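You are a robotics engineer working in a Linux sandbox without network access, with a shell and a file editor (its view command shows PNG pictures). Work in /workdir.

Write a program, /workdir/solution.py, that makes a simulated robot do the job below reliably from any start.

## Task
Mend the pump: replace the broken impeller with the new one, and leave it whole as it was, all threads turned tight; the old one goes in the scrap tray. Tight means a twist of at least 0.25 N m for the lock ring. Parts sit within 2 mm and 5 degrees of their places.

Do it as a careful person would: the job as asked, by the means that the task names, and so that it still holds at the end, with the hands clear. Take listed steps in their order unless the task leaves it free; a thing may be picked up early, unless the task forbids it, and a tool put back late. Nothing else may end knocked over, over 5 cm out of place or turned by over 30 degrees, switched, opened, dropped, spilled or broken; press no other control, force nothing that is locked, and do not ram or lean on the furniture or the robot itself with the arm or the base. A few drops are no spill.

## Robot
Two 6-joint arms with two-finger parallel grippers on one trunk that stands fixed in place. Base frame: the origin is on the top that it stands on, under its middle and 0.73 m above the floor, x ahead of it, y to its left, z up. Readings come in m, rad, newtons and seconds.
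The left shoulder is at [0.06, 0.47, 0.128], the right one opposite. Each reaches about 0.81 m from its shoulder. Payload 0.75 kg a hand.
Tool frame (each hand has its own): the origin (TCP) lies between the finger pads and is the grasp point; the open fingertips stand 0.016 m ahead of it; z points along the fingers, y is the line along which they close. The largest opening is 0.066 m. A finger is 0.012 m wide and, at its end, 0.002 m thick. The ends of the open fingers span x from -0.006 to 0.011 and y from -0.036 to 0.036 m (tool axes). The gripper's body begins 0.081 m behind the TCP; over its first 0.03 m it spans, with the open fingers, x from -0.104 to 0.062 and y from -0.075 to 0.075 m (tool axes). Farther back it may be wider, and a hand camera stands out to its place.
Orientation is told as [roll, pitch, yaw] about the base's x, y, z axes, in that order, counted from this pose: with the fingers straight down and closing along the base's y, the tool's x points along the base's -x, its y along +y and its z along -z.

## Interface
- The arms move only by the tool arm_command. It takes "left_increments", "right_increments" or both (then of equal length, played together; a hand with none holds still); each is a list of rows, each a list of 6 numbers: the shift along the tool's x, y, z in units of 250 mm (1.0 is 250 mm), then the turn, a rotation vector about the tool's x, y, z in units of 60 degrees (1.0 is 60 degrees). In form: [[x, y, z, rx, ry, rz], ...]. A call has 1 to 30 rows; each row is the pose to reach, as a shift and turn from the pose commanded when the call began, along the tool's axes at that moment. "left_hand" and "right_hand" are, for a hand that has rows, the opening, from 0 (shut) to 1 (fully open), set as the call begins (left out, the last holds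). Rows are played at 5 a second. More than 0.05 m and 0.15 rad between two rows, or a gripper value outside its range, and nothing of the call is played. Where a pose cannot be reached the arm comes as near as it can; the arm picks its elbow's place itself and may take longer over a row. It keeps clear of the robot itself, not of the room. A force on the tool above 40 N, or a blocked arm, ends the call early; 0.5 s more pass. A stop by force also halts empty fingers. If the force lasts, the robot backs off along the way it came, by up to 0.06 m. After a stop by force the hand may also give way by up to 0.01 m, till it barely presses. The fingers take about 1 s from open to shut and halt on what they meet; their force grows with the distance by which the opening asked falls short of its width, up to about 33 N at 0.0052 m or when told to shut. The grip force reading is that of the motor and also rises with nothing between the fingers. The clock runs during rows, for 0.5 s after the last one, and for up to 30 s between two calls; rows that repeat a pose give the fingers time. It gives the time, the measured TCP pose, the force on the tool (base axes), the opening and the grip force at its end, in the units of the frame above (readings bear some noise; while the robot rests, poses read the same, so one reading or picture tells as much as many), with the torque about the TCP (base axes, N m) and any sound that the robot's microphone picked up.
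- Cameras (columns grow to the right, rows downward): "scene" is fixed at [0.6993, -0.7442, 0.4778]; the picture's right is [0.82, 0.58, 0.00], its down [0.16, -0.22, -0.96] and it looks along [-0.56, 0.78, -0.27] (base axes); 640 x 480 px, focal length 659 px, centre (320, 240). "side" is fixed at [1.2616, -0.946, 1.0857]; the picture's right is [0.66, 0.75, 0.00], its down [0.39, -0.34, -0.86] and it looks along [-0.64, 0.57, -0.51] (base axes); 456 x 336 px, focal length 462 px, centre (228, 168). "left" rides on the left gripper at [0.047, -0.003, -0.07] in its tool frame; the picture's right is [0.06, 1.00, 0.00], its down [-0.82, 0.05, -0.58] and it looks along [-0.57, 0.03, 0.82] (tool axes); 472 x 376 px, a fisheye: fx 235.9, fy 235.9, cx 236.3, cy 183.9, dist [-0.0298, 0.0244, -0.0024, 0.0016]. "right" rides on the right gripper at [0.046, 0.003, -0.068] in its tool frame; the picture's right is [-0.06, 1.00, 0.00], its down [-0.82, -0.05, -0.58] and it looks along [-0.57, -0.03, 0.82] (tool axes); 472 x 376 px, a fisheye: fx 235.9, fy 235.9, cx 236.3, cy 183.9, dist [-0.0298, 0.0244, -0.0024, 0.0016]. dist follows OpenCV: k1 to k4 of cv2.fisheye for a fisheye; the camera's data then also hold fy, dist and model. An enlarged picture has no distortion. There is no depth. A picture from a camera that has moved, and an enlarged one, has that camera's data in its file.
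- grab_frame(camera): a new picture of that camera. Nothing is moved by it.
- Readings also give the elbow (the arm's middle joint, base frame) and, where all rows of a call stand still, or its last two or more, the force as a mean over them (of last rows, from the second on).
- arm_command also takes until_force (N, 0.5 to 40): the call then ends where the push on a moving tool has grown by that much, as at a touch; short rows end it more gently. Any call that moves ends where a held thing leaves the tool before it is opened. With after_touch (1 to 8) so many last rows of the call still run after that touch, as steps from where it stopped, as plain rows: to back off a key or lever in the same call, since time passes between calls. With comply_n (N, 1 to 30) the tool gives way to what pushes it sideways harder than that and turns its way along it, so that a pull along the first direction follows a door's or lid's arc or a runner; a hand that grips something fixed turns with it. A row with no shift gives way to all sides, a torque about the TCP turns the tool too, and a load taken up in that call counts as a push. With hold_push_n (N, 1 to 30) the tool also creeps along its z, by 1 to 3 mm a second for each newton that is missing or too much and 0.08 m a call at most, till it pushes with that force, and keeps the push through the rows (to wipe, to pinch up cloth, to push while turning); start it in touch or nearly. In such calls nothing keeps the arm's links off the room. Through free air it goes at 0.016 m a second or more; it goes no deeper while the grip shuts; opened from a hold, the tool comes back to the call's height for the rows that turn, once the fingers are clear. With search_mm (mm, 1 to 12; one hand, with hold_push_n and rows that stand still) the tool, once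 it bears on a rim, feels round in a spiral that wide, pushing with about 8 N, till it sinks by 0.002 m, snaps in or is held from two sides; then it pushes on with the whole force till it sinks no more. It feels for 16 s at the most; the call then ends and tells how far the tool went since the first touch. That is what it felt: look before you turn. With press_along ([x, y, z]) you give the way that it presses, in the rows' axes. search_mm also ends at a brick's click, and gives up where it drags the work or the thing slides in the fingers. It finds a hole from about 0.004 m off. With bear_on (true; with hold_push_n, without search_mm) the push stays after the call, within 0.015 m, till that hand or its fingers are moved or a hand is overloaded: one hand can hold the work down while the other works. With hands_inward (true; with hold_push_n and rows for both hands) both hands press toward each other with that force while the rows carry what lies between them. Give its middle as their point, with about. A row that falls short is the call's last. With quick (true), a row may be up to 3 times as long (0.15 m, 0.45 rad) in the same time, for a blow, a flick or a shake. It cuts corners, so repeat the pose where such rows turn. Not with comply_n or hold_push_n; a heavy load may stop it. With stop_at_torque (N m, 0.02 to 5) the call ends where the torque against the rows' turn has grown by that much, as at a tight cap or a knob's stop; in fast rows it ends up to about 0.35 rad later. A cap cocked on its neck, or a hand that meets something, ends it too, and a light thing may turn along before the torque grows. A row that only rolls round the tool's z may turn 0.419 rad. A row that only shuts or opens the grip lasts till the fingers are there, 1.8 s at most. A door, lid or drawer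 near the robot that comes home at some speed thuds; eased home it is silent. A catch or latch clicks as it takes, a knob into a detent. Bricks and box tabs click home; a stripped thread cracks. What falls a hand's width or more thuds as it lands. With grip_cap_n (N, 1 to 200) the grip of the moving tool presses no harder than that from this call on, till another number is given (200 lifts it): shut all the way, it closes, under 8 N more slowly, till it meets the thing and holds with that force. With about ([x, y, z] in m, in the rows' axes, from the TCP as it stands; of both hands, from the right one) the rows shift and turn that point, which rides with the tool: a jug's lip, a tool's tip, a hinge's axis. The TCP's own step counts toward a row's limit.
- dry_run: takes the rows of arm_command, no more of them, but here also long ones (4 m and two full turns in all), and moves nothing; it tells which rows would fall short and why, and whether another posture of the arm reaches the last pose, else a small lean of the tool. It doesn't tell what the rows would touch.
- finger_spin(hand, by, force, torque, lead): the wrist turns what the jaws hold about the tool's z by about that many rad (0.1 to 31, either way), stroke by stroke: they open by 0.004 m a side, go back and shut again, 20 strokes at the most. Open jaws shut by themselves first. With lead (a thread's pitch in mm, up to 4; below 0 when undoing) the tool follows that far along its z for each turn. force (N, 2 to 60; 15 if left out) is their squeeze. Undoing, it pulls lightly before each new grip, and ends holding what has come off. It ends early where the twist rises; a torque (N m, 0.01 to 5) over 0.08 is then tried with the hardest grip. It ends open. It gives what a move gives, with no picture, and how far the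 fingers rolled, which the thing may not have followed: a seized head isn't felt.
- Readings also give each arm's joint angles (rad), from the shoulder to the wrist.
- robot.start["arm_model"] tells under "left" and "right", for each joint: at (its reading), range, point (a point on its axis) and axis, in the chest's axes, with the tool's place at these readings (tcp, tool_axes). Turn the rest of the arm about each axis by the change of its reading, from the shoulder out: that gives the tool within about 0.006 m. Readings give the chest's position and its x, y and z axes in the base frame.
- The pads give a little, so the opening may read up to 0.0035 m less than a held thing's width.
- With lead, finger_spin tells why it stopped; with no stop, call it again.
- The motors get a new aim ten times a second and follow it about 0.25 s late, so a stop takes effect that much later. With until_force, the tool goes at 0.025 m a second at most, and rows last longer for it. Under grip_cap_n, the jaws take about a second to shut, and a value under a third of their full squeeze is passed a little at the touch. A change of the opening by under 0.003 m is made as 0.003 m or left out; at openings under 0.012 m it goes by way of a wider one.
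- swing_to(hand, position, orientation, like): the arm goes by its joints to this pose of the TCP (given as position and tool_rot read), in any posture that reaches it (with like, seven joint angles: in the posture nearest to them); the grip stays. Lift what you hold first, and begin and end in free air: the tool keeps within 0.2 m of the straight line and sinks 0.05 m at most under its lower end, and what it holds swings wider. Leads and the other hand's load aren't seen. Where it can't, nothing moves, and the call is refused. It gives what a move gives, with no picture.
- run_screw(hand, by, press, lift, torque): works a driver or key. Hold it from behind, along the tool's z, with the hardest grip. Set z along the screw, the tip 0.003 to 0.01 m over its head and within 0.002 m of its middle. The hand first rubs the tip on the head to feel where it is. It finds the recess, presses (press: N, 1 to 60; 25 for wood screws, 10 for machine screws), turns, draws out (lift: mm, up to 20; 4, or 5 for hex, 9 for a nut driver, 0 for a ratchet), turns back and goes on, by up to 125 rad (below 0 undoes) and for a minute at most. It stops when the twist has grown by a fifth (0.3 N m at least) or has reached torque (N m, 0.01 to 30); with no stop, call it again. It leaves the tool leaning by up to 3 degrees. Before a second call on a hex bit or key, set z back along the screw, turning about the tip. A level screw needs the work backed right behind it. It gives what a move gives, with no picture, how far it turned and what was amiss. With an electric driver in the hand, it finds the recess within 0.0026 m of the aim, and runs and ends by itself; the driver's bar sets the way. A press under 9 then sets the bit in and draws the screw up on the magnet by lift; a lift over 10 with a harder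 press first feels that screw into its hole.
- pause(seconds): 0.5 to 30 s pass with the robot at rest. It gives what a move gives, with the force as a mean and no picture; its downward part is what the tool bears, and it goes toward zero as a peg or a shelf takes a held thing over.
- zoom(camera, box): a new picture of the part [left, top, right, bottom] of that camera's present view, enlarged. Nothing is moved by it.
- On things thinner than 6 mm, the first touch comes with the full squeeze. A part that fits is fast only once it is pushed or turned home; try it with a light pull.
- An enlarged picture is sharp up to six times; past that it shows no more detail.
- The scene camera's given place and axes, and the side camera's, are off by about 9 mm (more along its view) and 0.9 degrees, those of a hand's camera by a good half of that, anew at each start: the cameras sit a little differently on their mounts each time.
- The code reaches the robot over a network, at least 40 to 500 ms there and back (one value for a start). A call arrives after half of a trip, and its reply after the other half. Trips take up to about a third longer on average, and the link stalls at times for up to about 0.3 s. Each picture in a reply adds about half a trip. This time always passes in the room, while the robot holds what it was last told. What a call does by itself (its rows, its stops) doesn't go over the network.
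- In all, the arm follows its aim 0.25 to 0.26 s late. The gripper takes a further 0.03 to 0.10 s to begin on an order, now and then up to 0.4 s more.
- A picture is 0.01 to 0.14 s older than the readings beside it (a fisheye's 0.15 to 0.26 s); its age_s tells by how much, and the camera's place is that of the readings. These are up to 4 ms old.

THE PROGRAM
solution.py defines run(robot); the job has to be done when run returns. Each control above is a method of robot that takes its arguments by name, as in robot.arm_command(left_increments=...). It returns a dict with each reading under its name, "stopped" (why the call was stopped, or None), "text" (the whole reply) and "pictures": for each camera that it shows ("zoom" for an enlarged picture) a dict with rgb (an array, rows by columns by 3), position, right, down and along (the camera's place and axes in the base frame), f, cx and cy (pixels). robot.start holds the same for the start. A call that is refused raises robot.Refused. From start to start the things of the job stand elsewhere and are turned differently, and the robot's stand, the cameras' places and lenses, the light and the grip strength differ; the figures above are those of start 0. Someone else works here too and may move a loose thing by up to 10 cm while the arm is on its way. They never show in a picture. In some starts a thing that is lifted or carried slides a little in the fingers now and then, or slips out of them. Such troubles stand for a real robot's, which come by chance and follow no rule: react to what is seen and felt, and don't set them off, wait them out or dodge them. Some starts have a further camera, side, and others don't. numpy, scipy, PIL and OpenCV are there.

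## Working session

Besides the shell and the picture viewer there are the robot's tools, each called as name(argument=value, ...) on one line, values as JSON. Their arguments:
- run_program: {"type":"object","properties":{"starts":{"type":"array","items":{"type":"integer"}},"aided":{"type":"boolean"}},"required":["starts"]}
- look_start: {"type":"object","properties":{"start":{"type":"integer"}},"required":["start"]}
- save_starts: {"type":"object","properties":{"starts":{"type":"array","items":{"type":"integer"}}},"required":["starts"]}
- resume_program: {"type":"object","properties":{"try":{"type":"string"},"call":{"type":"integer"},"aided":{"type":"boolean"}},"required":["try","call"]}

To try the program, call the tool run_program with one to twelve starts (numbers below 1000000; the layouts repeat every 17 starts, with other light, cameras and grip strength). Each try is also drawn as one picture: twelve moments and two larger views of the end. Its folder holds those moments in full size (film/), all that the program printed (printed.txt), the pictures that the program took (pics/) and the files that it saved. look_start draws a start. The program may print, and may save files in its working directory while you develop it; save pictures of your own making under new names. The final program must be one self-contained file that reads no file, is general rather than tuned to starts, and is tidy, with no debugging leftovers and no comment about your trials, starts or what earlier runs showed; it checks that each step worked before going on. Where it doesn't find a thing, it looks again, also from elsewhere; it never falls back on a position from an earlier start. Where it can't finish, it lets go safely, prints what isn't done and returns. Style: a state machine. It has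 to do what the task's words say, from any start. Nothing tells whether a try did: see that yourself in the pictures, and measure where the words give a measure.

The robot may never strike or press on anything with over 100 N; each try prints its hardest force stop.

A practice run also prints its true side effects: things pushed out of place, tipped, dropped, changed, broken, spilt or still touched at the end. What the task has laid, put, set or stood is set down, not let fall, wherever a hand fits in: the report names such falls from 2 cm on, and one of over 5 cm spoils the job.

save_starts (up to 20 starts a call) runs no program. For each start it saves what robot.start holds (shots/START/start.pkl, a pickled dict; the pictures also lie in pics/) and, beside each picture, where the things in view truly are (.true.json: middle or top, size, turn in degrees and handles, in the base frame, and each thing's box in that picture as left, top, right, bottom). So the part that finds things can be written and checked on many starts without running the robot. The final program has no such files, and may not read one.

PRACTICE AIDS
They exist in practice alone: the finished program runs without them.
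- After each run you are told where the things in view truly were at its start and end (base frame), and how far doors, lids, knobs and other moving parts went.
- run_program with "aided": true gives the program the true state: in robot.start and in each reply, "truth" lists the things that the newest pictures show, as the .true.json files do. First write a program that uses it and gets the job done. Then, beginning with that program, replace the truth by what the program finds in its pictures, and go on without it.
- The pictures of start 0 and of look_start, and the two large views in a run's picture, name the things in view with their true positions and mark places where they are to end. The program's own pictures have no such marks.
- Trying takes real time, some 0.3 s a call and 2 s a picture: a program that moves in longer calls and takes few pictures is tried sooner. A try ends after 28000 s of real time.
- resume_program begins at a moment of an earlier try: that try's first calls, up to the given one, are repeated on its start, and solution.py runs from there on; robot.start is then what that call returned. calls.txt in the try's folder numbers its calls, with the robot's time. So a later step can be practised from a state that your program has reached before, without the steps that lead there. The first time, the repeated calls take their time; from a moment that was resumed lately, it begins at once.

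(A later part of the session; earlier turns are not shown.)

View /tmp/m.png

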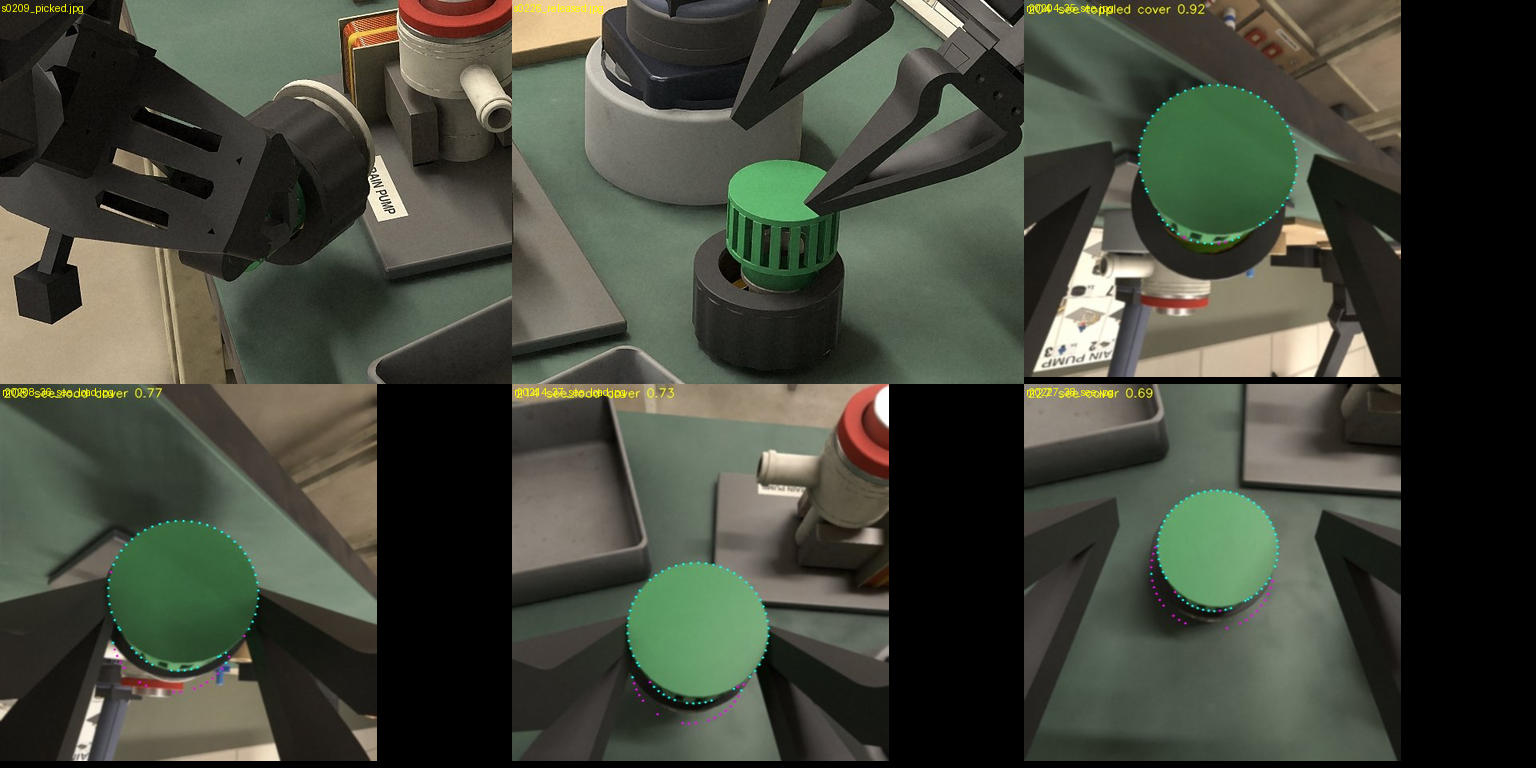

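```bash
cd /workdir && ls && cat build.sh && wc -l src/*.py && ls runs | tail -30
```

```text
a1.py
a2.py
a3.py
a4.py
a5.py
a6.py
arm.py
build.sh
dev.py
e1.py
e10.py
e11.py
e12.py
e13.py
e14.py
e15.py
e16.py
e17.py
e18.py
e19.py
e2.py
e20.py
e3.py
e4.py
e5.py
e6.py
e7.py
e8.py
e9.py
ed.py
ex.py
geo.py
kin.py
lib.py
lib0.py
load.py
mk.sh
mont.py
pics
runs
shots
show.sh
solution.py
src
start0
sum.sh
t1.py
t2.py
t3.py
t4.py
t5.py
t6.py
vis.py
#!/bin/bash
# build.sh final | build.sh dev [stop-state] [resume.pkl] ; SPY=False to skip scene zooms
cd /workdir; cat src/[1-5]_*.py > lib.py; cp lib.py solution.py
if [ "$1" = dev ]; then
  echo "STOP='$2'; RESUME='$3'; SPY=${SPY:-True}; SLIPS=dict(${SLIPS}); MOVES=dict(${MOVES})" >> solution.py; cat src/harness.py >> solution.py
fi
python3 -c "import ast;ast.parse(open('solution.py').read())" && wc -l lib.py
  388 src/1_vision.py
  111 src/2_models.py
  277 src/3_arm.py
  504 src/4_bench.py
  430 src/5_job.py
  176 src/harness.py
 1886 total
056_start410
056_start411
057_start411
058_start411
059_start412
059_start413
059_start414
059_start415
059_start416
059_start417
059_start418
059_start419
059_start420
059_start421
059_start430
059_start433
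060_start416
061_start422
061_start423
061_start424
061_start425
061_start426
061_start427
061_start428
061_start429
061_start431
061_start432
061_start434
061_start435
062_start424
```

```bash
cd /workdir && cat src/5_job.py
```

```text
# ---------------------------------------------------------------- the state machine

STROKE = 3.6            # how far the wrist rolls with one grip on the ring
TIGHT = 0.5             # N m on the ring at the end
LEVEL = 0.08            # the largest tilt of a part that sits as it should
ATTEMPTS = 7            # for each state
UNDONE = {
    'prepare': 'the pump is untouched', 'survey': 'the pump is untouched',
    'open_top': 'the pump is not open and still has the old impeller',
    'remove_plate': 'the pump is partly open and still has the old impeller',
    'scrap_old': 'the pump is open and the old impeller is not in the scrap tray',
    'fit_new': 'the pump is open and has no impeller', 'fit_plate': 'the wear plate, cover and lock ring are not back',
    'fit_top': 'the cover and lock ring are not back', 'tighten': 'the lock ring is not tight',
    'check': 'the finished pump is not checked', 'reopen': 'the cover and lock ring do not sit in their places'}


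def is_home(offset, part, leeway):
    """Tells whether a part that lies so, as seen from its seat, sits in it."""
    miss = apply(offset, (0, 0, part.tips)) - [0, 0, part.tips]
    return max(np.hypot(*miss[:2]), abs(miss[2])) < leeway and tilt(offset) < LEVEL


class Job(Bench):
    """Each state is a method that does one step, checks it and names the next state."""

    def __init__(self, robot):
        super().__init__(robot)
        self.errors = (Trouble, robot.Refused)
        self.worker = None      # the arm that opens and closes the pump, by preference on the tray's roomier side
        self.new_seen = False

    def run(self):
        state, attempts = 'prepare', dict.fromkeys(UNDONE, 0)
        while state != 'done':
            if attempts[state] == ATTEMPTS:
                print(f'Not done: {UNDONE[state]}.')
                return
            attempts[state] += 1
            try:
                if self.worker and self.pump.T is None:
                    self.find_pump()
                state = getattr(self, state)()
            except self.errors as trouble:
                print(f'{state}: {trouble}')
                self.let_go()
        print('The pump is mended.')

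    def let_go(self):
        """Sets down what is held and brings the hands up into free air."""
        for arm in self.arms:
            for step in (self.unload, self.touch_down, self.withdraw):
                try:
                    step(arm)
                except self.errors as trouble:
                    print(f'letting go: {trouble}')

    def unload(self, arm):
        if arm.load and arm.load not in self.inside:
            self.map_bench(arm)
            self.set_aside(arm)

    def touch_down(self, arm):
        if arm.load and arm.load not in self.inside:
            foot = arm.T @ arm.hold
            self.lower(arm, shift(z=-foot[2, 3]) @ foot, foot[2, 3])
            arm.load.T = None

    def withdraw(self, arm):
        if arm.T[2, 3] < 185 or arm.load:
            arm.set_fingers(min(FULL, max(arm.width + 14, 30)))
            rises = (shift(z=z) @ arm.T for z in np.linspace(np.clip(190 - arm.T[2, 3], 0, 90), 0, 7))
            arm.go(next((T for T in rises if arm.solve(T) is not None), arm.T), 8, touching=True)

    # -- the pump

    def find_pump(self):
        self.pump.patch = (GREEN, (22,), 145) if self.cover in self.inside else (STEEL, PUMP_FOOT, 6)
        self.pump.stances = [spin(a) for a in np.arange(24) * np.pi / 12]
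        self.find(self.pump, (170, 40))

    def see_inside(self, arm, view, part):
        """Measures a part in its seat, or else where it may be caught. Gives its pose from the seat and the share."""
        def attempt(solids, others, guess, spread, doubt):
            T, share = measure(view, solids, guess, others, spread, guess @ shift(z=part.tips * 0.7), tries=5)
            return inv(seat) @ T, share - doubt if share > LIKELY and has_colour(view, part.mark, T, lit) else 0.0

        rest = [solid for other in self.inside if other is not part for solid in moved(other.seated, other.in_pump())]
        seat, lit = self.pump.T @ shift(z=part.seat), moved(BODY + rest, self.pump.T) + self.scenery(arm, self.pump)
        bright, shaded = part.seated if part is self.cover else part.solids, lit + moved(SHADOW, self.pump.T)
        snug, loose = (1.5, 1.5, 2.5, 0.04, 0.04, 0.01), (5, 5, 6, 0.2, 0.2, 0.01)
        fits = [attempt(part.seated, lit, seat, snug, 0.0), attempt(bright, shaded, seat, snug, 0.08)]
        if best_fit(fits)[1] < PROVEN + 0.1:
            guesses = likeliest(view, bright, [seat @ perch for perch in part.perches], shaded, 6)
            fits += [attempt(bright, shaded, T, loose, 0.16) for T in guesses]
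        return best_fit(fits)

    def inspect(self, part):
        """Looks into the pump. Gives a part's pose as seen from its seat, or None if it is not there."""
        arm, top = self.use(self.worker), self.pump.top
        back, above = (65, 35) if part in (self.cover, self.ring) else (0, 46)
        facing, shown = arm.azimuth(self.pump.T[:2, 3]), False
        for turn in (0, 0.8 * np.sign(arm.shoulder[1])):
            self.travel(arm, shift(*self.pump.T[:2, 3], top + above) @ spin(facing + turn) @ shift(-back) @ DOWN)
            view = arm.look(apply(self.pump.T, (0, 0, 65)))
            if self.see_pump(arm, view, 5) or self.see_pump(arm, view, 8, veiled=True):
                shown, (offset, share) = True, self.see_inside(arm, view, part)
                if share > LIKELY:
                    return offset
        if not shown:
            self.pump.T = None
            raise Trouble('the pump is not where it was')
        return None

    def is_in_pump(self, part):
        """Looks whether a part is in the pump and whether it is home there, and notes both."""
        self.assemble(self.without(part) + self.with_ring(part))
        seen = None
        try:
            seen = self.inspect(part)
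        finally:
            part.askew = None if seen is None or is_home(seen, part, 3.0) else seen
            self.assemble(self.without(part) if seen is None else self.inside)
        return part in self.inside

    def locate(self, part, near):
        """Makes sure that it is known where a part is: it may have fallen into the pump, and the cover on its side."""
        self.toppled.T = None
        if part in self.inside or part.T is not None or self.is_in_pump(part) or self.search(part, near):
            return
        if part is not self.cover or not self.search(self.toppled, near):
            raise Trouble(f'the {part.name} is nowhere to be seen')
        self.pass_over(self.toppled, self.worker, self.pump)

    def take_out(self, part):
        """Lifts a part out of the pump and sets it aside."""
        _, arm, grip, _ = self.plan(part, upright(self.pump.T) @ shift(z=part.seat), self.pump, [self.worker])
        if arm is None:
            raise Trouble(f'the {part.name} is out of reach')
        self.pick(self.use(arm), part, grip)
        self.set_aside(arm)

    def fit_in(self, part):
        """Brings a part into the pump, unless it is home there, and sees that it has got there."""
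        if part not in self.inside or part.askew is not None and part is not self.cover:
            self.carry(part, self.pump, part.seat)
        if not self.is_in_pump(part) or part.askew is not None and part is not self.cover:
            raise Trouble(f'the {part.name} does not sit in its place')

    # -- the strainer

    def strainer_is_loose(self):
        """The strainer is a push fit on the cover: it pops as it comes loose and snaps as it goes home."""
        return next((sound for sound in reversed(self.sounds) if sound in ('pop', 'snap')), None) == 'pop'

    def press_strainer(self):
        """Pushes on the strainer with shut fingers till it snaps home."""
        def hand(height):
            T = self.pose_of(self.cover) @ shift(z=self.cover.top - self.cover.tips + height)
            return T @ self.cover.grip(arm.azimuth(T[:2, 3]) - heading(T))

        arm = self.use(self.worker)
        self.travel(arm, hand(35))
        self.watch(arm, self.cover, 5)
        arm.set_fingers(0)
        arm.settle(hand(6))
        for depth in range(2, 25, 2):
            arm.go(hand(-depth), 2, touching=True)
            if not self.strainer_is_loose() or arm.push > 35:
                break
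        arm.go(hand(35), 8, touching=True)
        arm.set_fingers(FULL)
        if self.strainer_is_loose():
            raise Trouble('the strainer does not snap home')

    # -- the lock ring

    def over_ring(self, yaw, height):
        return self.pose_of(self.ring) @ shift(z=height) @ self.ring.grip(yaw - heading(self.pump.T))

    def stroke_ends(self, arm):
        """The yaws between which the hand turns the ring, with its nose away from the trunk."""
        middle = arm.azimuth(self.pump.T[:2, 3]) + 0.95 * np.sign(arm.shoulder[1])
        return middle - STROKE / 2, middle + STROKE / 2

    def ring_is_level(self):
        """Looks at the ring and notes how it sits. Tells whether it lies level, so that the fingers fit round it."""
        seen = self.inspect(self.ring)
        if seen is None or tilt(seen) > LEVEL:
            self.ring.askew = seen
        elif is_home(seen, self.ring, 2.0):
            self.ring.askew = None
        else:
            middle = apply(seen, (0, 0, 15))
            height = self.ring.seat + middle[2] - 15
            self.ring.seat = np.clip(height, RING_TIGHT, RING_LOOSE)
            self.ring.askew = shift(*middle[:2], height - self.ring.seat)
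        self.assemble(self.inside)
        return seen is not None and tilt(seen) <= LEVEL

    def reach_ring(self, arm, yaw):
        self.travel(arm, self.over_ring(yaw, 105))
        arm.set_fingers(FULL)
        self.watch(arm, self.pump, 5)

    def take_ring(self, arm, yaw):
        arm.go(self.over_ring(yaw, 30), 12)
        self.watch(arm, self.pump, 4)
        arm.settle(self.over_ring(yaw, 24), (0, 0, 12), within=1.0)
        arm.go(self.over_ring(yaw, 0), 7)
        if np.linalg.norm(arm.miss(self.over_ring(yaw, 0))[:2]) > 1.3:
            arm.settle(self.over_ring(yaw, 0), (0, 0, 12), step=3)
        self.close_on(arm, self.ring)

    def bear_down(self, arm, depth):
        """Presses the pump on the bench, so that it does not turn with the ring."""
        arm.go(shift(z=-depth) @ arm.T, 3, touching=True)

    def leave_ring(self, arm, height):
        arm.go(arm.T, touching=True)
        self.pump.T = shift(*(arm.T[:2, 3] - apply(self.pump.T, (0, 0, 85))[:2])) @ self.pump.T
        self.ring.askew = None
        arm.set_fingers(FULL)
        arm.go(shift(z=height) @ arm.T, 12)

    def break_loose(self, arm):
        """Begins to undo the ring, pressing harder if the pump turns along. Gives the angle turned."""
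        for depth in (6, 10, 14):
            yaw = heading(self.pump.T)
            self.bear_down(arm, depth)
            arm.roll(-0.4, 0.05)
            self.watch(arm, self.pump, 10)
            if wrap(heading(self.pump.T) - yaw) < 0.2:
                return 0.4
            arm.go(arm.T, touching=True)
            arm.roll(0.4, 0.05)
            self.watch(arm, self.pump, 10)
        raise Trouble('the lock ring does not come loose')

    def ring_comes_off(self, arm):
        """Lifts the ring a little and looks whether the pump has stayed behind; lowers it again if not."""
        start, whole = arm.T, self.inside
        arm.go(shift(z=13) @ start, 3, touching=True)
        rise = arm.T[2, 3] - start[2, 3]
        self.assemble(self.without(self.cover))
        view, below = arm.look(apply(self.pump.T, (0, 0, 30))), shift(*arm.T[:2, 3]) @ spin(heading(self.pump.T))
        T, share = best_fit(measure(view, self.pump.solids, shift(z=z) @ below, self.scenery(arm, self.pump),
                                    (2, 2, 2, 0.015, 0.015, 0.06), below @ shift(z=75)) for z in (0, rise))
        if rise > 7 and share > LIKELY and T[2, 3] < 0.4 * rise:
            self.pump.T = T
            return True
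        self.assemble(whole)
        arm.go(start, 3, touching=True)
        return False

    def undo(self, arm):
        """Undoes the ring by a stroke. Gives the angle turned and whether the thread is at its end."""
        start = arm.q[5]
        begun = self.break_loose(arm) if self.ring.seat < RING_TIGHT + 1.5 else 0.0
        stopped = arm.roll(begun - STROKE, 0.25, stop_at_torque=0.35)
        angle = abs(arm.q[5] - start)
        height = self.ring.seat + THREAD_PITCH * angle / (2 * np.pi)
        self.ring.seat = min(height, RING_LOOSE)
        self.assemble(self.inside)
        return angle, height > RING_LOOSE + (-1.5 if stopped else 0.7)

    def unscrew(self, arm):
        """Undoes the lock ring, lifts it off with the cover and strainer hanging in it, and sets it aside."""
        first, free = self.stroke_ends(arm)[0], self.ring.seat >= RING_LOOSE
        self.reach_ring(arm, first)
        for _ in range(10):
            self.take_ring(arm, first)
            angle, free = (0.0, True) if free else self.undo(arm)
            if free and self.ring_comes_off(arm):
                self.ring.seat = RING_LOOSE
                arm.roll(angle - 0.35 * STROKE, 0.25)
                arm.go(shift(z=42) @ arm.T, 5, touching=True)
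                self.see_load(arm, arm.look(apply(arm.T, PINCH)))
                return self.set_aside(arm)
            free = False
            self.leave_ring(arm, 30)
            arm.roll(angle, 0.4)
        raise Trouble('the lock ring does not come off')

    def lift_top(self):
        """Takes the ring and the cover off: by the ring, or by the strainer if the loose ring lies cocked."""
        self.locate(self.cover, self.pump.T[:2, 3])
        if self.cover not in self.inside:
            return
        if self.ring_is_level():
            self.unscrew(self.worker)
        elif self.is_in_pump(self.cover) and self.ring.seat >= RING_LOOSE - 1:
            self.take_out(self.cover)
        else:
            raise Trouble('the lock ring does not show on its thread')

    def run_down(self, arm, idle):
        """Turns the ring on by a stroke, or till it resists. `idle` gathers the torques of its easy run."""
        for angle in (0.12, (STROKE - 0.12) / 2, (STROKE - 0.12) / 2):
            stopped = arm.roll(angle, 0.085 if self.ring.seat > RING_TIGHT + 3 else 0.06, stop_at_torque=0.15)
            if stopped or idle and arm.torque > np.median(idle) + 0.15:
                return True
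            idle.append(arm.torque)
        return False

    def pull_tight(self, arm, idle):
        """Turns on in small steps, pressing the pump down, till the torque is there. Gives the torque."""
        self.bear_down(arm, 7)
        best = 0.0
        for _ in range(12):
            arm.roll(np.clip((TIGHT - arm.torque + idle) / 4, 0.02, 0.05), 0.025)
            best = max(best, arm.torque - idle)
            if best > TIGHT:
                break
        return best

    # -- the states

    def prepare(self):
        for arm in self.arms:
            self.park(arm)
        for arm in self.arms:
            arm.set_fingers(FULL)
            for turn in (0.5, -1.0, 0.5, None):
                if arm.align_camera():
                    break
                if turn is None:
                    raise Trouble(f'the {arm.side} camera does not show the fingertips')
                arm.roll(turn, 0.2)
                arm.go(arm.T)
        return 'survey'

    def survey(self):
        self.find_pump()
        self.find(self.tray, (150, 250))
        self.worker = self.nearest_arm(0.72 * self.pump.T[:3, 3] + 0.28 * self.tray.T[:3, 3])
        self.calibrate(self.worker)
        self.map_bench(self.use(self.worker))
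        return 'open_top'

    def open_top(self):
        self.lift_top()
        return 'remove_plate'

    def remove_plate(self):
        self.locate(self.plate, self.pump.T[:2, 3])
        if self.plate in self.inside:
            self.take_out(self.plate)
        return 'scrap_old'

    def scrap_old(self):
        if self.tray.T is None:
            self.find(self.tray, (150, 250))
        self.locate(self.old, self.pump.T[:2, 3])
        if self.old in self.inside or not self.in_tray(self.old):
            self.watch(self.carry(self.old, self.tray, 4), self.old, 3)
        if not self.in_tray(self.old):
            raise Trouble('the old impeller is not in the tray')
        return 'fit_new'

    def in_tray(self, part):
        return (np.abs(apply(inv(self.tray.T) @ part.T, (0, 0, 30))) < (70, 55, 45)).all()

    def fit_new(self):
        if not self.new_seen:
            self.find(self.new, (150, -180))
            self.new_seen = True
        self.locate(self.new, (150, -180))
        self.fit_in(self.new)
        return 'fit_plate'

    def fit_plate(self):
        self.locate(self.plate, self.pump.T[:2, 3])
        self.fit_in(self.plate)
        return 'fit_top'

    def fit_top(self):
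        self.ring.seat = RING_LOOSE
        self.locate(self.cover, self.pump.T[:2, 3])
        if self.strainer_is_loose():
            self.press_strainer()
        self.fit_in(self.cover)
        return 'tighten' if self.cover.askew is None else 'reopen'

    def reopen(self):
        self.lift_top()
        return 'fit_plate'

    def tighten(self):
        if not self.ring_is_level():
            print('tighten: the lock ring does not lie level on the pump')
            return 'reopen'
        arm, idle = self.worker, []
        first = self.stroke_ends(arm)[1]
        self.reach_ring(arm, first)
        for _ in range(8):
            self.take_ring(arm, first)
            self.bear_down(arm, 3)
            if self.run_down(arm, idle):
                torque = self.pull_tight(arm, np.clip(np.median(idle or [0.0]), 0.0, 0.12))
                self.ring.seat = RING_TIGHT
                self.assemble(self.inside)
                self.leave_ring(arm, 95)
                if torque < 0.7 * TIGHT:
                    raise Trouble(f'the lock ring took only {torque:.2f} N m')
                return 'check'
            self.ring.seat = max(RING_TIGHT, self.ring.seat - THREAD_PITCH * STROKE / (2 * np.pi))
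            self.assemble(self.inside)
            self.leave_ring(arm, 30)
            arm.roll(-STROKE, 0.4)
        print('tighten: the lock ring does not grow tight')
        return 'reopen'

    def check(self):
        if self.strainer_is_loose():
            self.press_strainer()
        for part in (self.ring, self.cover):
            seen = self.inspect(part)
            if seen is None:
                raise Trouble(f'the {part.name} does not show')
            if not is_home(seen, part, 2.2):
                print(f'check: the {part.name} does not sit in its place')
                return 'reopen'
        self.park(self.worker)
        return 'done'


def run(robot):
    Job(robot).run()
```

```bash
cd /workdir && cat src/4_bench.py
```

```text
# ---------------------------------------------------------------- seeing, moving and carrying

TRUNK = [(0, 0, 50, 52), (0, 0, 90, 42)] + [(-0.22 * (z - 75), 0, z, 24) for z in range(120, 480, 30)]
LOOKOUTS = [(170, 70), (170, 200), (150, 330), (290, 160), (30, 260)]      # on an arm's own side
VIEWPOINTS = [(45, 0, 75, 0, 0), (0, 0, 50, 0, 0), (0, 0, 50, 1.5, 0),     # from the pump: back, aside, up, turn, lean
              (30, 0, 50, -0.6, 0), (20, 0, 55, 0, 0.3), (40, 80, 50, 0, 0), (115, 30, 5, 0, 0)]
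INBOARD = 215                                                              # a rising load leaves the edge, for this x
FAINT, LIKELY, PROVEN = 0.36, 0.42, 0.5                                    # shares of an outline that show a thing
SEATED = 2.6                                                               # a part that rests lower is in its seat
ON_THREAD = 9.0                                                            # a lower cover has its ring on the thread


def upright(T):
    """The pose of something that stands on the bench, with its axis kept where it is at the working height."""
    return shift(*apply(T, (0, 0, 75))[:2]) @ spin(heading(T))


def on_axis(T, height):
    """A frame with the base's axes at this height on the axis of a pose."""
    return shift(*apply(T, (0, 0, height)))


def levelled(T):
    """The same place and axis, spun so that y is level and x points downhill."""
    axis = T[:3, 2]
    return shift(*T[:3, 3]) @ spin(np.arctan2(axis[1], axis[0])) @ pitch(tilt(T))


class Bench:
    """What is known of the things on the bench, and the skills that look at them and carry them."""

    def __init__(self, robot):
        self.sounds = []
        self.arms = [Arm(robot, side, self.sounds) for side in ('left', 'right')]
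        self.pump = Thing('pump', None, None)
        self.tray = Thing('scrap tray', tray_model(), [(x, y, 35, 50) for x in (-40, 40) for y in (-25, 25)],
                          (STEEL, TRAY_FOOT, 30))
        self.old, self.new = impeller('old impeller', BROWN), impeller('new impeller', BLUE)
        self.plate = Part('wear plate', PLATE, [(0, 0, 20, 25)], (RED, (24,), 14),
                          [np.eye(4)] + tipped(shift(z=5), 0.3, 0, 8),
                          tips=15.3, width=30, opening=44, seat=70, entry=92)
        self.cover = Part('cover', COVER + RING, [(0, 0, 30, 30), (0, 0, 68, 22)], (GREEN, (22,), 62),
                          tips=47, width=42.8, opening=FULL, seat=84, entry=106,
                          seated=COVER, carried=COVER + raised(RING, -17), hang=17)
        self.ring = Part('lock ring', RING, [(0, 0, 30, 30)], tips=10, width=58.5, opening=FULL, seat=RING_TIGHT,
                         entry=106, carried=RING + raised(COVER, -12.7), hang=13, centre=0.0,
                         perches=[shift(z=z) for z in (-7, 4, 12, 24)] + tipped(shift(3.5, 0, 14), 0.27, 15, 8))
        self.toppled = Part('toppled cover', COVER + SLID_RING, self.cover.hull, (GREEN, (20,), 28),
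                            tipped(shift(z=25), 1.68, 51, 16), tips=51, width=42.8, opening=FULL, seat=84, entry=106,
                            carried=self.cover.carried, hang=17)
        self.things = [self.pump, self.tray, self.old, self.new, self.plate, self.cover, self.ring, self.toppled]
        self.inside = []
        self.assemble([self.old, self.plate, self.cover, self.ring])
        self.bare = np.zeros(GRID.shape[:2], bool)      # where the bench was seen to be empty

    def assemble(self, parts):
        """Notes which parts are in the pump."""
        for part in self.inside:
            if part not in parts:
                part.T = part.askew = None
        self.inside = parts
        self.pump.solids = BODY + [solid for part in parts for solid in moved(part.seated, part.in_pump())]
        self.pump.hull = [(-18, -48, 48, 30), (18, -48, 48, 30), (0, 42, 66, 18), (0, 0, 75, 27)]
        self.pump.hull += [(*apply(part.in_pump(), top), r) for part in parts for *top, r in part.hull]

    def with_ring(self, part):
        """The lock ring is captive on the cover."""
        return [part, self.ring] if part is self.cover else [part]

    def without(self, part):
        return [other for other in self.inside if other not in self.with_ring(part)]

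    def standing(self, *but):
        """The things whose place on the bench is known."""
        absent = [*but, *self.inside, *(arm.load for arm in self.arms)]
        return [thing for thing in self.things if thing.T is not None and thing not in absent]

    def scenery(self, arm, *but):
        """All the solids that the arm's camera may see."""
        standing = [solid for thing in self.standing(*but) for solid in moved(thing.solids, thing.T)]
        return arm.solids(arm.load not in but) + standing

    # -- moving

    def clearance(self, T, balls, *but):
        """The room between the hand at this pose and everything else."""
        posts = np.array(TRUNK + [(*apply(thing.T, top), r) for thing in self.standing(*but) for *top, r in thing.hull]
                         + [(*arm.shoulder, 450, 70) for arm in self.arms])
        centres = apply(T, balls[:, :3])
        beside = np.linalg.norm(centres[:, None, :2] - posts[:, :2], axis=2) - posts[:, 3]
        gaps = np.hypot(np.maximum(beside, 0), np.maximum(centres[:, None, 2] - posts[:, 2], 0)).min(1)
        return (np.minimum(gaps, centres[:, 2] + 8) - balls[:, 3]).min()

    def ease(self, arm, T, width, *but, rise=70):
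        """How good a pose is for work; minus infinity if the arm cannot be there and above it."""
        balls = arm.spheres(width)
        room = min(self.clearance(shift(z=z) @ T, balls, *but) for z in (0, rise))
        q = arm.solve(T) if room > 3 else None
        if q is None or arm.solve(shift(z=rise) @ T) is None:
            return -np.inf
        reach = np.linalg.norm(T[:2, 3] - arm.shoulder)
        return min(room, 25) - 4 * abs(q[5]) - 6 * abs(q[3]) - 0.04 * max(0.0, reach - 400)

    def ways(self, arm, goal):
        """Ways to a pose that go up, across and down, the low ones first. They leave out their upright ends."""
        def climb(T, height):
            """Straight up as far as the arm reaches, and then in toward its shoulder."""
            rises = [shift(z=z) @ T for z in np.linspace(max(0.0, height - T[2, 3]), 0, 9)]
            top = next((U for U in rises if arm.solve(U) is not None), T)
            if top is rises[0] or height <= T[2, 3]:
                return [top]
            drawn = (shift(*d * unit(arm.shoulder - T[:2, 3])) @ rises[0] for d in (20, 45, 70, 100))
            return next(([top, U] for U in drawn if arm.solve(U) is not None), None)

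        lowest = 235 if self.pump.T is None else min(arm.T[2, 3], goal[2, 3])
        for height in np.arange(lowest, 330, 12):
            up, down = climb(arm.T, height), climb(goal, height)
            if up is None or down is None or arm.solve(goal) is None:
                return
            inward = min(arm.T[0, 3] - INBOARD, up[-1][2, 3] - arm.T[2, 3])
            if arm.load and inward > 10 and arm.solve(shift(-inward) @ up[-1]) is not None:
                yield [arm.T, shift(-inward) @ up[-1]] + down[::-1]
            yield up + down[::-1]
            middle = arm.line(up[-1], down[-1], [0.5])[0]
            for post in ((0, 0), arm.shoulder):
                detour = shift(*70 * unit(middle[:2, 3] - post)) @ middle
                if arm.solve(detour) is not None:
                    yield up + [detour] + down[::-1]

    def travel(self, arm, goal):
        """Goes to a pose by the lowest way that has room to spare, else by the roomiest."""
        balls, best = arm.spheres(arm.width, arm.load), (-np.inf, None)
        for way in self.ways(arm, goal):
            room = min(self.clearance(T, balls)
                       for leg in zip(way, way[1:]) for T in arm.line(*leg, np.linspace(0, 1, 20)))
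            if room > best[0] + 0.5:
                best = room, way
            if room > (12 if arm.calibrated else 25):
                break
        room, way = best
        if way is None or room < min(0.0, self.clearance(way[0], balls) - 1) or room < -6:
            raise Trouble(f'the {arm.side} arm finds no free way')
        poses = [arm.T, *way, goal]
        for before, T in zip(poses, poses[1:]):
            if not np.allclose(before, T, atol=0.01):
                arm.go(T, 15 if arm.load else 28)

    def park(self, arm):
        place = arm.shoulder * [1, 0.85] + [200, 0]
        if np.linalg.norm(arm.T[:2, 3] - place) > 30:
            self.travel(arm, shift(*place, 255) @ spin(arm.azimuth(place)) @ DOWN)

    def use(self, arm):
        """Gets the other arm out of this one's way."""
        for other in self.arms:
            if other is not arm:
                self.park(other)
        return arm

    def hover(self, arm, point, height):
        """Brings the hand over a point, or as near as the arm reaches with room to spare. Tells whether it could."""
        facing, balls = arm.azimuth(point), arm.spheres(arm.width, arm.load)
        for back in (20, 55, 90, 125, -15, -50):
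            for turn in (0, 0.6, -0.6, 1.2, -1.2):
                T = shift(*point[:2], height) @ spin(facing) @ shift(-back) @ spin(turn) @ DOWN
                if self.clearance(T, balls) > 27 and arm.solve(T) is not None:
                    self.travel(arm, T)
                    return True
        return False

    # -- seeing

    def nearest_arm(self, point):
        return min(self.arms, key=lambda arm: np.linalg.norm(point[:2] - arm.shoulder))

    def see_pump(self, arm, view, spread=3.0, veiled=False):
        """Measures the pump in a view, with or without what is in its chamber. Tells whether it showed."""
        solids, least = (VEILED, FAINT) if veiled else (self.pump.solids, LIKELY)
        prior, others = upright(self.pump.T), self.scenery(arm, self.pump)
        if arm.calibrated:
            T, share = measure(view, solids, prior, others, (spread, spread, 1.5, 0.01, 0.01, spread / 60),
                               on_axis(prior, 75), 0.62)
        else:
            T, share = measure_leaning(view, solids, prior, others, on_axis(prior, self.pump.top - 12))
        if share > least:
            self.pump.T = T
        return share > least

    def see(self, arm, view, thing, spread):
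        """Measures a thing on the bench in a view. Tells whether it showed."""
        if thing is self.pump:
            return self.see_pump(arm, view, spread)
        lean = 0.15 if spread > 10 else 0.04 if tilt(thing.T) > 0.1 else 0.012
        T, share = measure(view, thing.solids, thing.T, self.scenery(arm, thing),
                           (spread, spread, min(spread, 5), lean, lean, spread / 50), on_axis(thing.T, 25))
        if share > PROVEN:
            thing.T = T
        return share > PROVEN

    def watch(self, arm, thing, spread):
        """Looks at a thing where it ought to be and follows it; it counts as lost if it is not there."""
        thing = self.pump if thing in self.inside else thing
        point = apply(thing.T, (0, 0, 45 if thing is self.pump else 20))
        if not any(self.see(arm, arm.look(point), thing, s) for s in (spread, 12.0)):
            thing.T = None
            raise Trouble(f'the {thing.name} is not where it was')

    def see_load(self, arm, view):
        """Measures how the part sits in the fingers; it mostly turns about the line between the pads."""
        for spread in ((1.5, 0.5, 2.0, 0.025, 0.08, 0.01), (5, 0.5, 6, 0.03, 0.25, 0.01)):
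            T, share = measure(view, arm.load.carried, arm.T @ arm.hold, self.scenery(arm, arm.load), spread,
                               arm.T @ shift(*PINCH))
            if share > PROVEN:
                arm.hold = inv(arm.T) @ T
                return

    def spot(self, arm, thing, least=0.15):
        """The patches of a thing's colour in a new wide picture, the best first, but for those on other things."""
        margin = 50 * (thing is self.tray)
        return [T for T in arm.look_wide().patches(*thing.patch, least)
                if all(np.linalg.norm(T[:2, 3] - apply(other.T, top)[:2]) > 0.8 * r + margin
                       for other in self.standing(self.tray, thing) for *top, r in other.hull)]

    def identify(self, arm, thing, place):
        """Tells whether a patch of colour at this place is the thing, and notes its pose."""
        big, height = thing in (self.pump, self.tray), thing.patch[2]
        if not self.hover(arm, place, 215 if big else 150):
            return False
        patch = next((T for T in self.spot(arm, thing, 0.33 if thing is self.tray and not arm.load else 0.15)
                      if np.linalg.norm(T[:2, 3] - place) < (120 if thing is self.tray else 60)), None)
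        if patch is None:
            return False
        if thing is self.tray:
            thing.T = patch
            return True
        view, others = arm.look(apply(patch, (0, 0, min(height, 60)))), self.scenery(arm, thing)
        stances = [shift(*patch[:2, 3]) @ stance for stance in thing.stances]
        guesses = likeliest(view, thing.solids, stances, others, 35 if big else 22)
        if arm.calibrated:
            lean = 0.12 if thing is self.toppled else 0.02
            spread = (8, 8, 10, lean, lean, 0.2)
            T, share = best_fit(measure(view, thing.solids, T, others, spread, on_axis(T, height / 2)) for T in guesses)
        else:
            T, share = best_fit(measure_leaning(view, thing.solids, T, others, on_axis(T, height)) for T in guesses)
        if share > PROVEN + 0.05:
            thing.T = T
        return share > PROVEN + 0.05

    def search(self, thing, near):
        """Looks for a thing from one lookout after another, those near a likely place first. Tells if it showed."""
        thing.T = None
        lookouts = [(arm, np.array([x, y * np.sign(arm.shoulder[1])])) for arm in self.arms for x, y in LOOKOUTS]
        first = self.nearest_arm(np.array(near))
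        lookouts.sort(key=lambda item: np.linalg.norm(item[1] - near[:2]) + 120 * (item[0] is not first))
        for arm, lookout in lookouts:
            self.use(arm)
            if self.pump.T is not None:
                self.calibrate(arm)
            self.hover(arm, lookout, 250)
            for place in [T[:2, 3] for T in self.spot(arm, thing)[:3]]:
                if np.hypot(*place) > 55 and 130 < np.linalg.norm(place - arm.shoulder) < 600:
                    if self.identify(arm, thing, place):
                        return True
        return False

    def find(self, thing, near):
        if not self.search(thing, near):
            raise Trouble(f'the {thing.name} is nowhere to be seen')

    def check_tray(self, arm):
        if not self.identify(arm, self.tray, self.tray.T[:2, 3]):
            self.tray.T = None
            raise Trouble('the scrap tray is not where it was')

    def calibrate(self, arm):
        """Looks at the pump from several poses to learn how the arm's true pose differs from its readings."""
        if arm.calibrated:
            return
        self.use(arm)
        known, top = self.pump.T, self.pump.top
        shared = any(other.calibrated for other in self.arms)
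        facing, sightings = arm.azimuth(known[:2, 3]), []
        side = np.sign(arm.shoulder[1])
        for back, across, above, turn, lean in VIEWPOINTS:
            T = (shift(*self.pump.T[:2, 3], top + above) @ spin(facing) @ shift(-back, across * side)
                 @ spin(turn * side) @ pitch(-lean) @ DOWN)
            if arm.solve(T) is None or self.clearance(T, arm.spheres(arm.width)) < 26:
                continue
            self.travel(arm, T)
            if self.see_pump(arm, arm.look(apply(self.pump.T, (0, 0, 50)))):
                sightings.append((arm.q.copy(), inv(arm.T) @ self.pump.T))
        if len(sightings) < 3:
            self.pump.T = None
            raise Trouble(f'the {arm.side} arm saw the pump too seldom to calibrate itself')
        before = arm.mount
        self.pump.T, error = arm.calibrate(sightings)
        if error > 3.5:
            arm.bias, arm.mount, self.pump.T = np.zeros(6), before, known
            raise Trouble(f'the views of the {arm.side} arm do not agree')
        if shared:
            arm.base, self.pump.T = upright(known) @ inv(self.pump.T), upright(known)
        arm.calibrated = True

    def map_bench(self, arm):
        """Finds out where the bench is empty on an arm's side."""
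        self.bare[:] = False
        for x, y in ((220, 115), (210, 225), (220, 335)):
            self.hover(arm, np.array([x, y * np.sign(arm.shoulder[1])]), 250)
            self.bare |= arm.look_wide().bare_bench()

    def free_places(self, near):
        """Empty places on the bench that leave a part and the fingers room, the best first."""
        bare = cv2.morphologyEx(self.bare.astype(np.uint8), cv2.MORPH_CLOSE, np.ones((3, 3)))
        room = cv2.distanceTransform(np.pad(bare, 1), cv2.DIST_L2, 5)[1:-1, 1:-1] * CELL
        if self.pump.T is not None:
            from_pump = (GRID - self.pump.T[:2, 3]) @ self.pump.T[:2, :2]
            room = np.minimum(room, np.linalg.norm(np.maximum(np.abs(from_pump) - PUMP_FOOT, 0), axis=2))
        for thing in self.standing():
            for *top, r in thing.hull:
                room = np.minimum(room, np.linalg.norm(GRID - apply(thing.T, top)[:2], axis=2) - r - 12)
        places, room = GRID[::4, ::4][room[::4, ::4] > 37], room[::4, ::4][room[::4, ::4] > 37]
        cost = np.linalg.norm(places - near, axis=1) - 6 * np.minimum(room, 58)
        return [shift(*place) for place in places[np.argsort(cost)]]

    # -- carrying

    def pose_of(self, part):
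        return self.pump.T @ part.in_pump() if part in self.inside else part.T

    def plan(self, part, goal, base=None, arms=None):
        """The best way to bring a part to a pose on `base`: its merit, arm, grip and the part's pose at the end."""
        T, yaws = self.pose_of(part), np.arange(24) * np.pi / 12
        grips = [part.grip(yaw) for yaw in yaws] if tilt(T) < 0.45 else []
        if tilt(T) > 0.25:      # across the slope, with the lean shared between taking and putting
            downhill = inv(T) @ levelled(T)
            grips += [downhill @ part.grip(yaw, -share * tilt(T)) for yaw in (0, np.pi) for share in (0.5, 0.36, 0.64)]
        else:
            yaws = [heading(T) - heading(goal)]
        source, best = self.pump if part in self.inside else part, (-np.inf, None, None, None)
        for arm in arms or self.arms:
            for grip in grips:
                repeats = sum((1 + np.allclose(used, grip, atol=1.0)) for other, used in part.tried[1:] if other is arm)
                start = self.ease(arm, T @ grip, part.opening, source) + 10 * arm.calibrated - 6 * repeats
                for yaw in yaws if start > -np.inf else ():
                    merit = start + self.ease(arm, goal @ spin(yaw) @ grip, part.opening, part, base)
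                    best = max(best, (merit, arm, grip, goal @ spin(yaw)), key=lambda way: way[0])
        return best

    def pick(self, arm, part, grip):
        """Takes a part, looking at it again on the way down, and lifts it clear."""
        def hand(depth):
            return self.pose_of(part) @ grip @ shift(z=depth)

        part.tried.append((arm, grip))
        arm.set_fingers(part.opening)
        free = part.top - part.tips
        self.travel(arm, hand(-free - 40))
        self.watch(arm, part, 6)
        arm.go(hand(-free - 8), 12)
        self.watch(arm, part, 3)
        arm.settle(hand(-free - 4), within=1.5)
        for _ in range(4):
            arm.go(hand(0), 5)
            self.watch(arm, part, 1.5)
            if np.linalg.norm(arm.miss(hand(0))) > 1.0:
                arm.settle(hand(0), step=3)
            miss = arm.miss(hand(0))
            if np.linalg.norm(miss[:2]) < 1.6 and abs(miss[2]) < (1.1 if part is self.plate else 3):
                break
            arm.go(hand(-4), 3)
        self.close_on(arm, part)
        rise = part.entry - part.seat + 6 if part in self.inside else part.hang + 22
        self.assemble(self.without(part))
        arm.go(shift(z=rise) @ arm.T, 4, touching=True)
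        self.see_load(arm, arm.look(apply(arm.T, PINCH)))

    def close_on(self, arm, part):
        arm.set_fingers(0)
        if abs(arm.width - part.width) > 3.5:
            if part is not self.ring:
                self.assemble(self.without(part))
                part.T = None
            raise Trouble(f'the fingers did not get hold of the {part.name}')
        hold = inv(arm.T) @ self.pose_of(part)
        arm.load, arm.hold = part, shift(y=-apply(hold, (0, 0, part.tips + 4))[1]) @ hold

    def lower(self, arm, goal, height):
        """Lowers the part in the fingers toward a pose till it bears on something. Gives its height over it then."""
        z = height
        while height > 0.4 and z > -9:
            z, before = max(z - 4.5, min(z - 2.5, -1)), height
            arm.go(goal @ shift(z=z) @ inv(arm.hold), 2.3, touching=True)
            height = (inv(goal) @ arm.T @ arm.hold)[2, 3]
            if before - height < 1.0 and height - z > 4 or height < 2 and arm.push > 15:
                break
        return height

    def stir(self, arm, goal, height, radius):
        """Slides the part round a spiral under a light push, so that it drops in if it is caught on a rim."""
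        spiral = [(0.55 * k, radius * min(1, k / 10, (27 - k) / 3)) for k in range(28)]
        arm.trace([goal @ shift(r * np.cos(a), r * np.sin(a), height - 2.5) @ inv(arm.hold) for a, r in spiral],
                  touching=True)
        return (inv(goal) @ arm.T @ arm.hold)[2, 3]

    def sink(self, arm, goal, height):
        """Lowers the part in the fingers into its seat, feeling for the way. Gives the height at which it rests."""
        rest = self.lower(arm, goal, height)
        for radius in (2.0, 3.0, 4.0):
            if rest < (0.6 if radius == 2 else SEATED):
                break
            before, rest = rest, self.stir(arm, goal, rest, radius)
            if before - rest > 1.2:
                rest = self.lower(arm, goal, rest)
        return rest

    def put(self, arm, goal, base=None):
        """Sets the part in the fingers down at a pose on `base` (the pump, the tray or the bare bench)."""
        part, frame = arm.load, np.eye(4) if base is None else base.T
        place = inv(frame) @ goal

        def target():
            return (frame if base is None else base.T) @ place

        def hand(height):
            return target() @ shift(z=height) @ inv(arm.hold)

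        def look():
            view = arm.look(apply(arm.T, PINCH + [0, 0, 25]))
            self.see_load(arm, view)
            if base is self.pump and not self.see(arm, view, base, 3):
                self.watch(arm, base, 8)

        if base is self.tray:
            self.check_tray(arm)
        height = part.entry - part.seat if base is self.pump else part.hang + 7
        self.travel(arm, hand(height + (40 if base is self.tray else 14)))
        look()
        for _ in range(3):
            arm.go(hand(height), 6)
            if base is self.pump:
                look()
                arm.settle(hand(height), apply(arm.hold, (0, 0, 0)), step=3)
            rest = (self.sink if base is self.pump else self.lower)(arm, target(), height)
            if rest < (4.5 if base is not self.pump else ON_THREAD if part is self.cover else SEATED):
                return self.release(arm)
            height = min(height, rest + 6)
        raise Trouble(f'the {part.name} does not go down to its place')

    def release(self, arm):
        """Takes the push off the part, lets go of it and draws the fingers back."""
        part = arm.load
        part.T, part.tried = arm.T @ arm.hold, []
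        arm.go(shift(z=0.5) @ arm.T, touching=True)
        arm.set_fingers(part.width + 7 if part is self.plate else part.opening)
        free = (self.cover if part is self.ring else part).top - part.tips
        arm.go(shift(*(free + 15) * part.T[:3, 2]) @ arm.T, 8)
        arm.set_fingers(part.opening)

    def stand(self, arm, place):
        """Sets the part in the fingers down on the bare bench, and sees that it stands there."""
        held = arm.load
        self.put(arm, place)
        part = self.cover if held in (self.ring, self.toppled) else held
        held.T, part.T = None, shift(*held.T[:2, 3]) @ spin(heading(place))
        self.watch(arm, part, 3)

    def set_aside(self, arm):
        """Stands the part in the fingers on an empty place of the bench."""
        part = arm.load
        places = [place @ spin(heading(arm.T @ arm.hold)) for place in self.free_places(arm.T[:2, 3])]
        for least in (12, 0):
            for place in places:
                if self.ease(arm, place @ inv(arm.hold), part.opening, part, rise=110) > least:
                    return self.stand(arm, place)
        raise Trouble(f'there is no empty place for the {part.name}')

    def carry(self, part, base, height):
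        """Brings a part into the pump or the tray; by way of the bench if no arm reaches both ends."""
        for _ in range(3):
            merit, arm, grip, goal = self.plan(part, base.T @ shift(z=height), base)
            if arm is None:
                self.pass_over(part, self.nearest_arm(base.T[:3, 3]), base)
            elif not arm.calibrated:
                self.calibrate(arm)
            else:
                self.pick(self.use(arm), part, grip)
                self.put(arm, goal, base)
                return arm
        raise Trouble(f'no arm can bring the {part.name} to the {base.name}')

    def pass_over(self, part, taker, base):
        """Stands a part near `base`, where the arm that is to take it reaches it."""
        self.calibrate(self.use(taker))
        self.map_bench(taker)
        for place in self.free_places(base.T[:2, 3]):
            if self.ease(taker, place @ part.grip(taker.azimuth(place[:2, 3])), part.opening, part) > 0:
                merit, arm, grip, goal = self.plan(part, place)
                if arm is not None:
                    self.calibrate(self.use(arm))
                    self.pick(arm, part, grip)
                    return self.stand(arm, goal)
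        raise Trouble(f'the {part.name} is out of reach')
```

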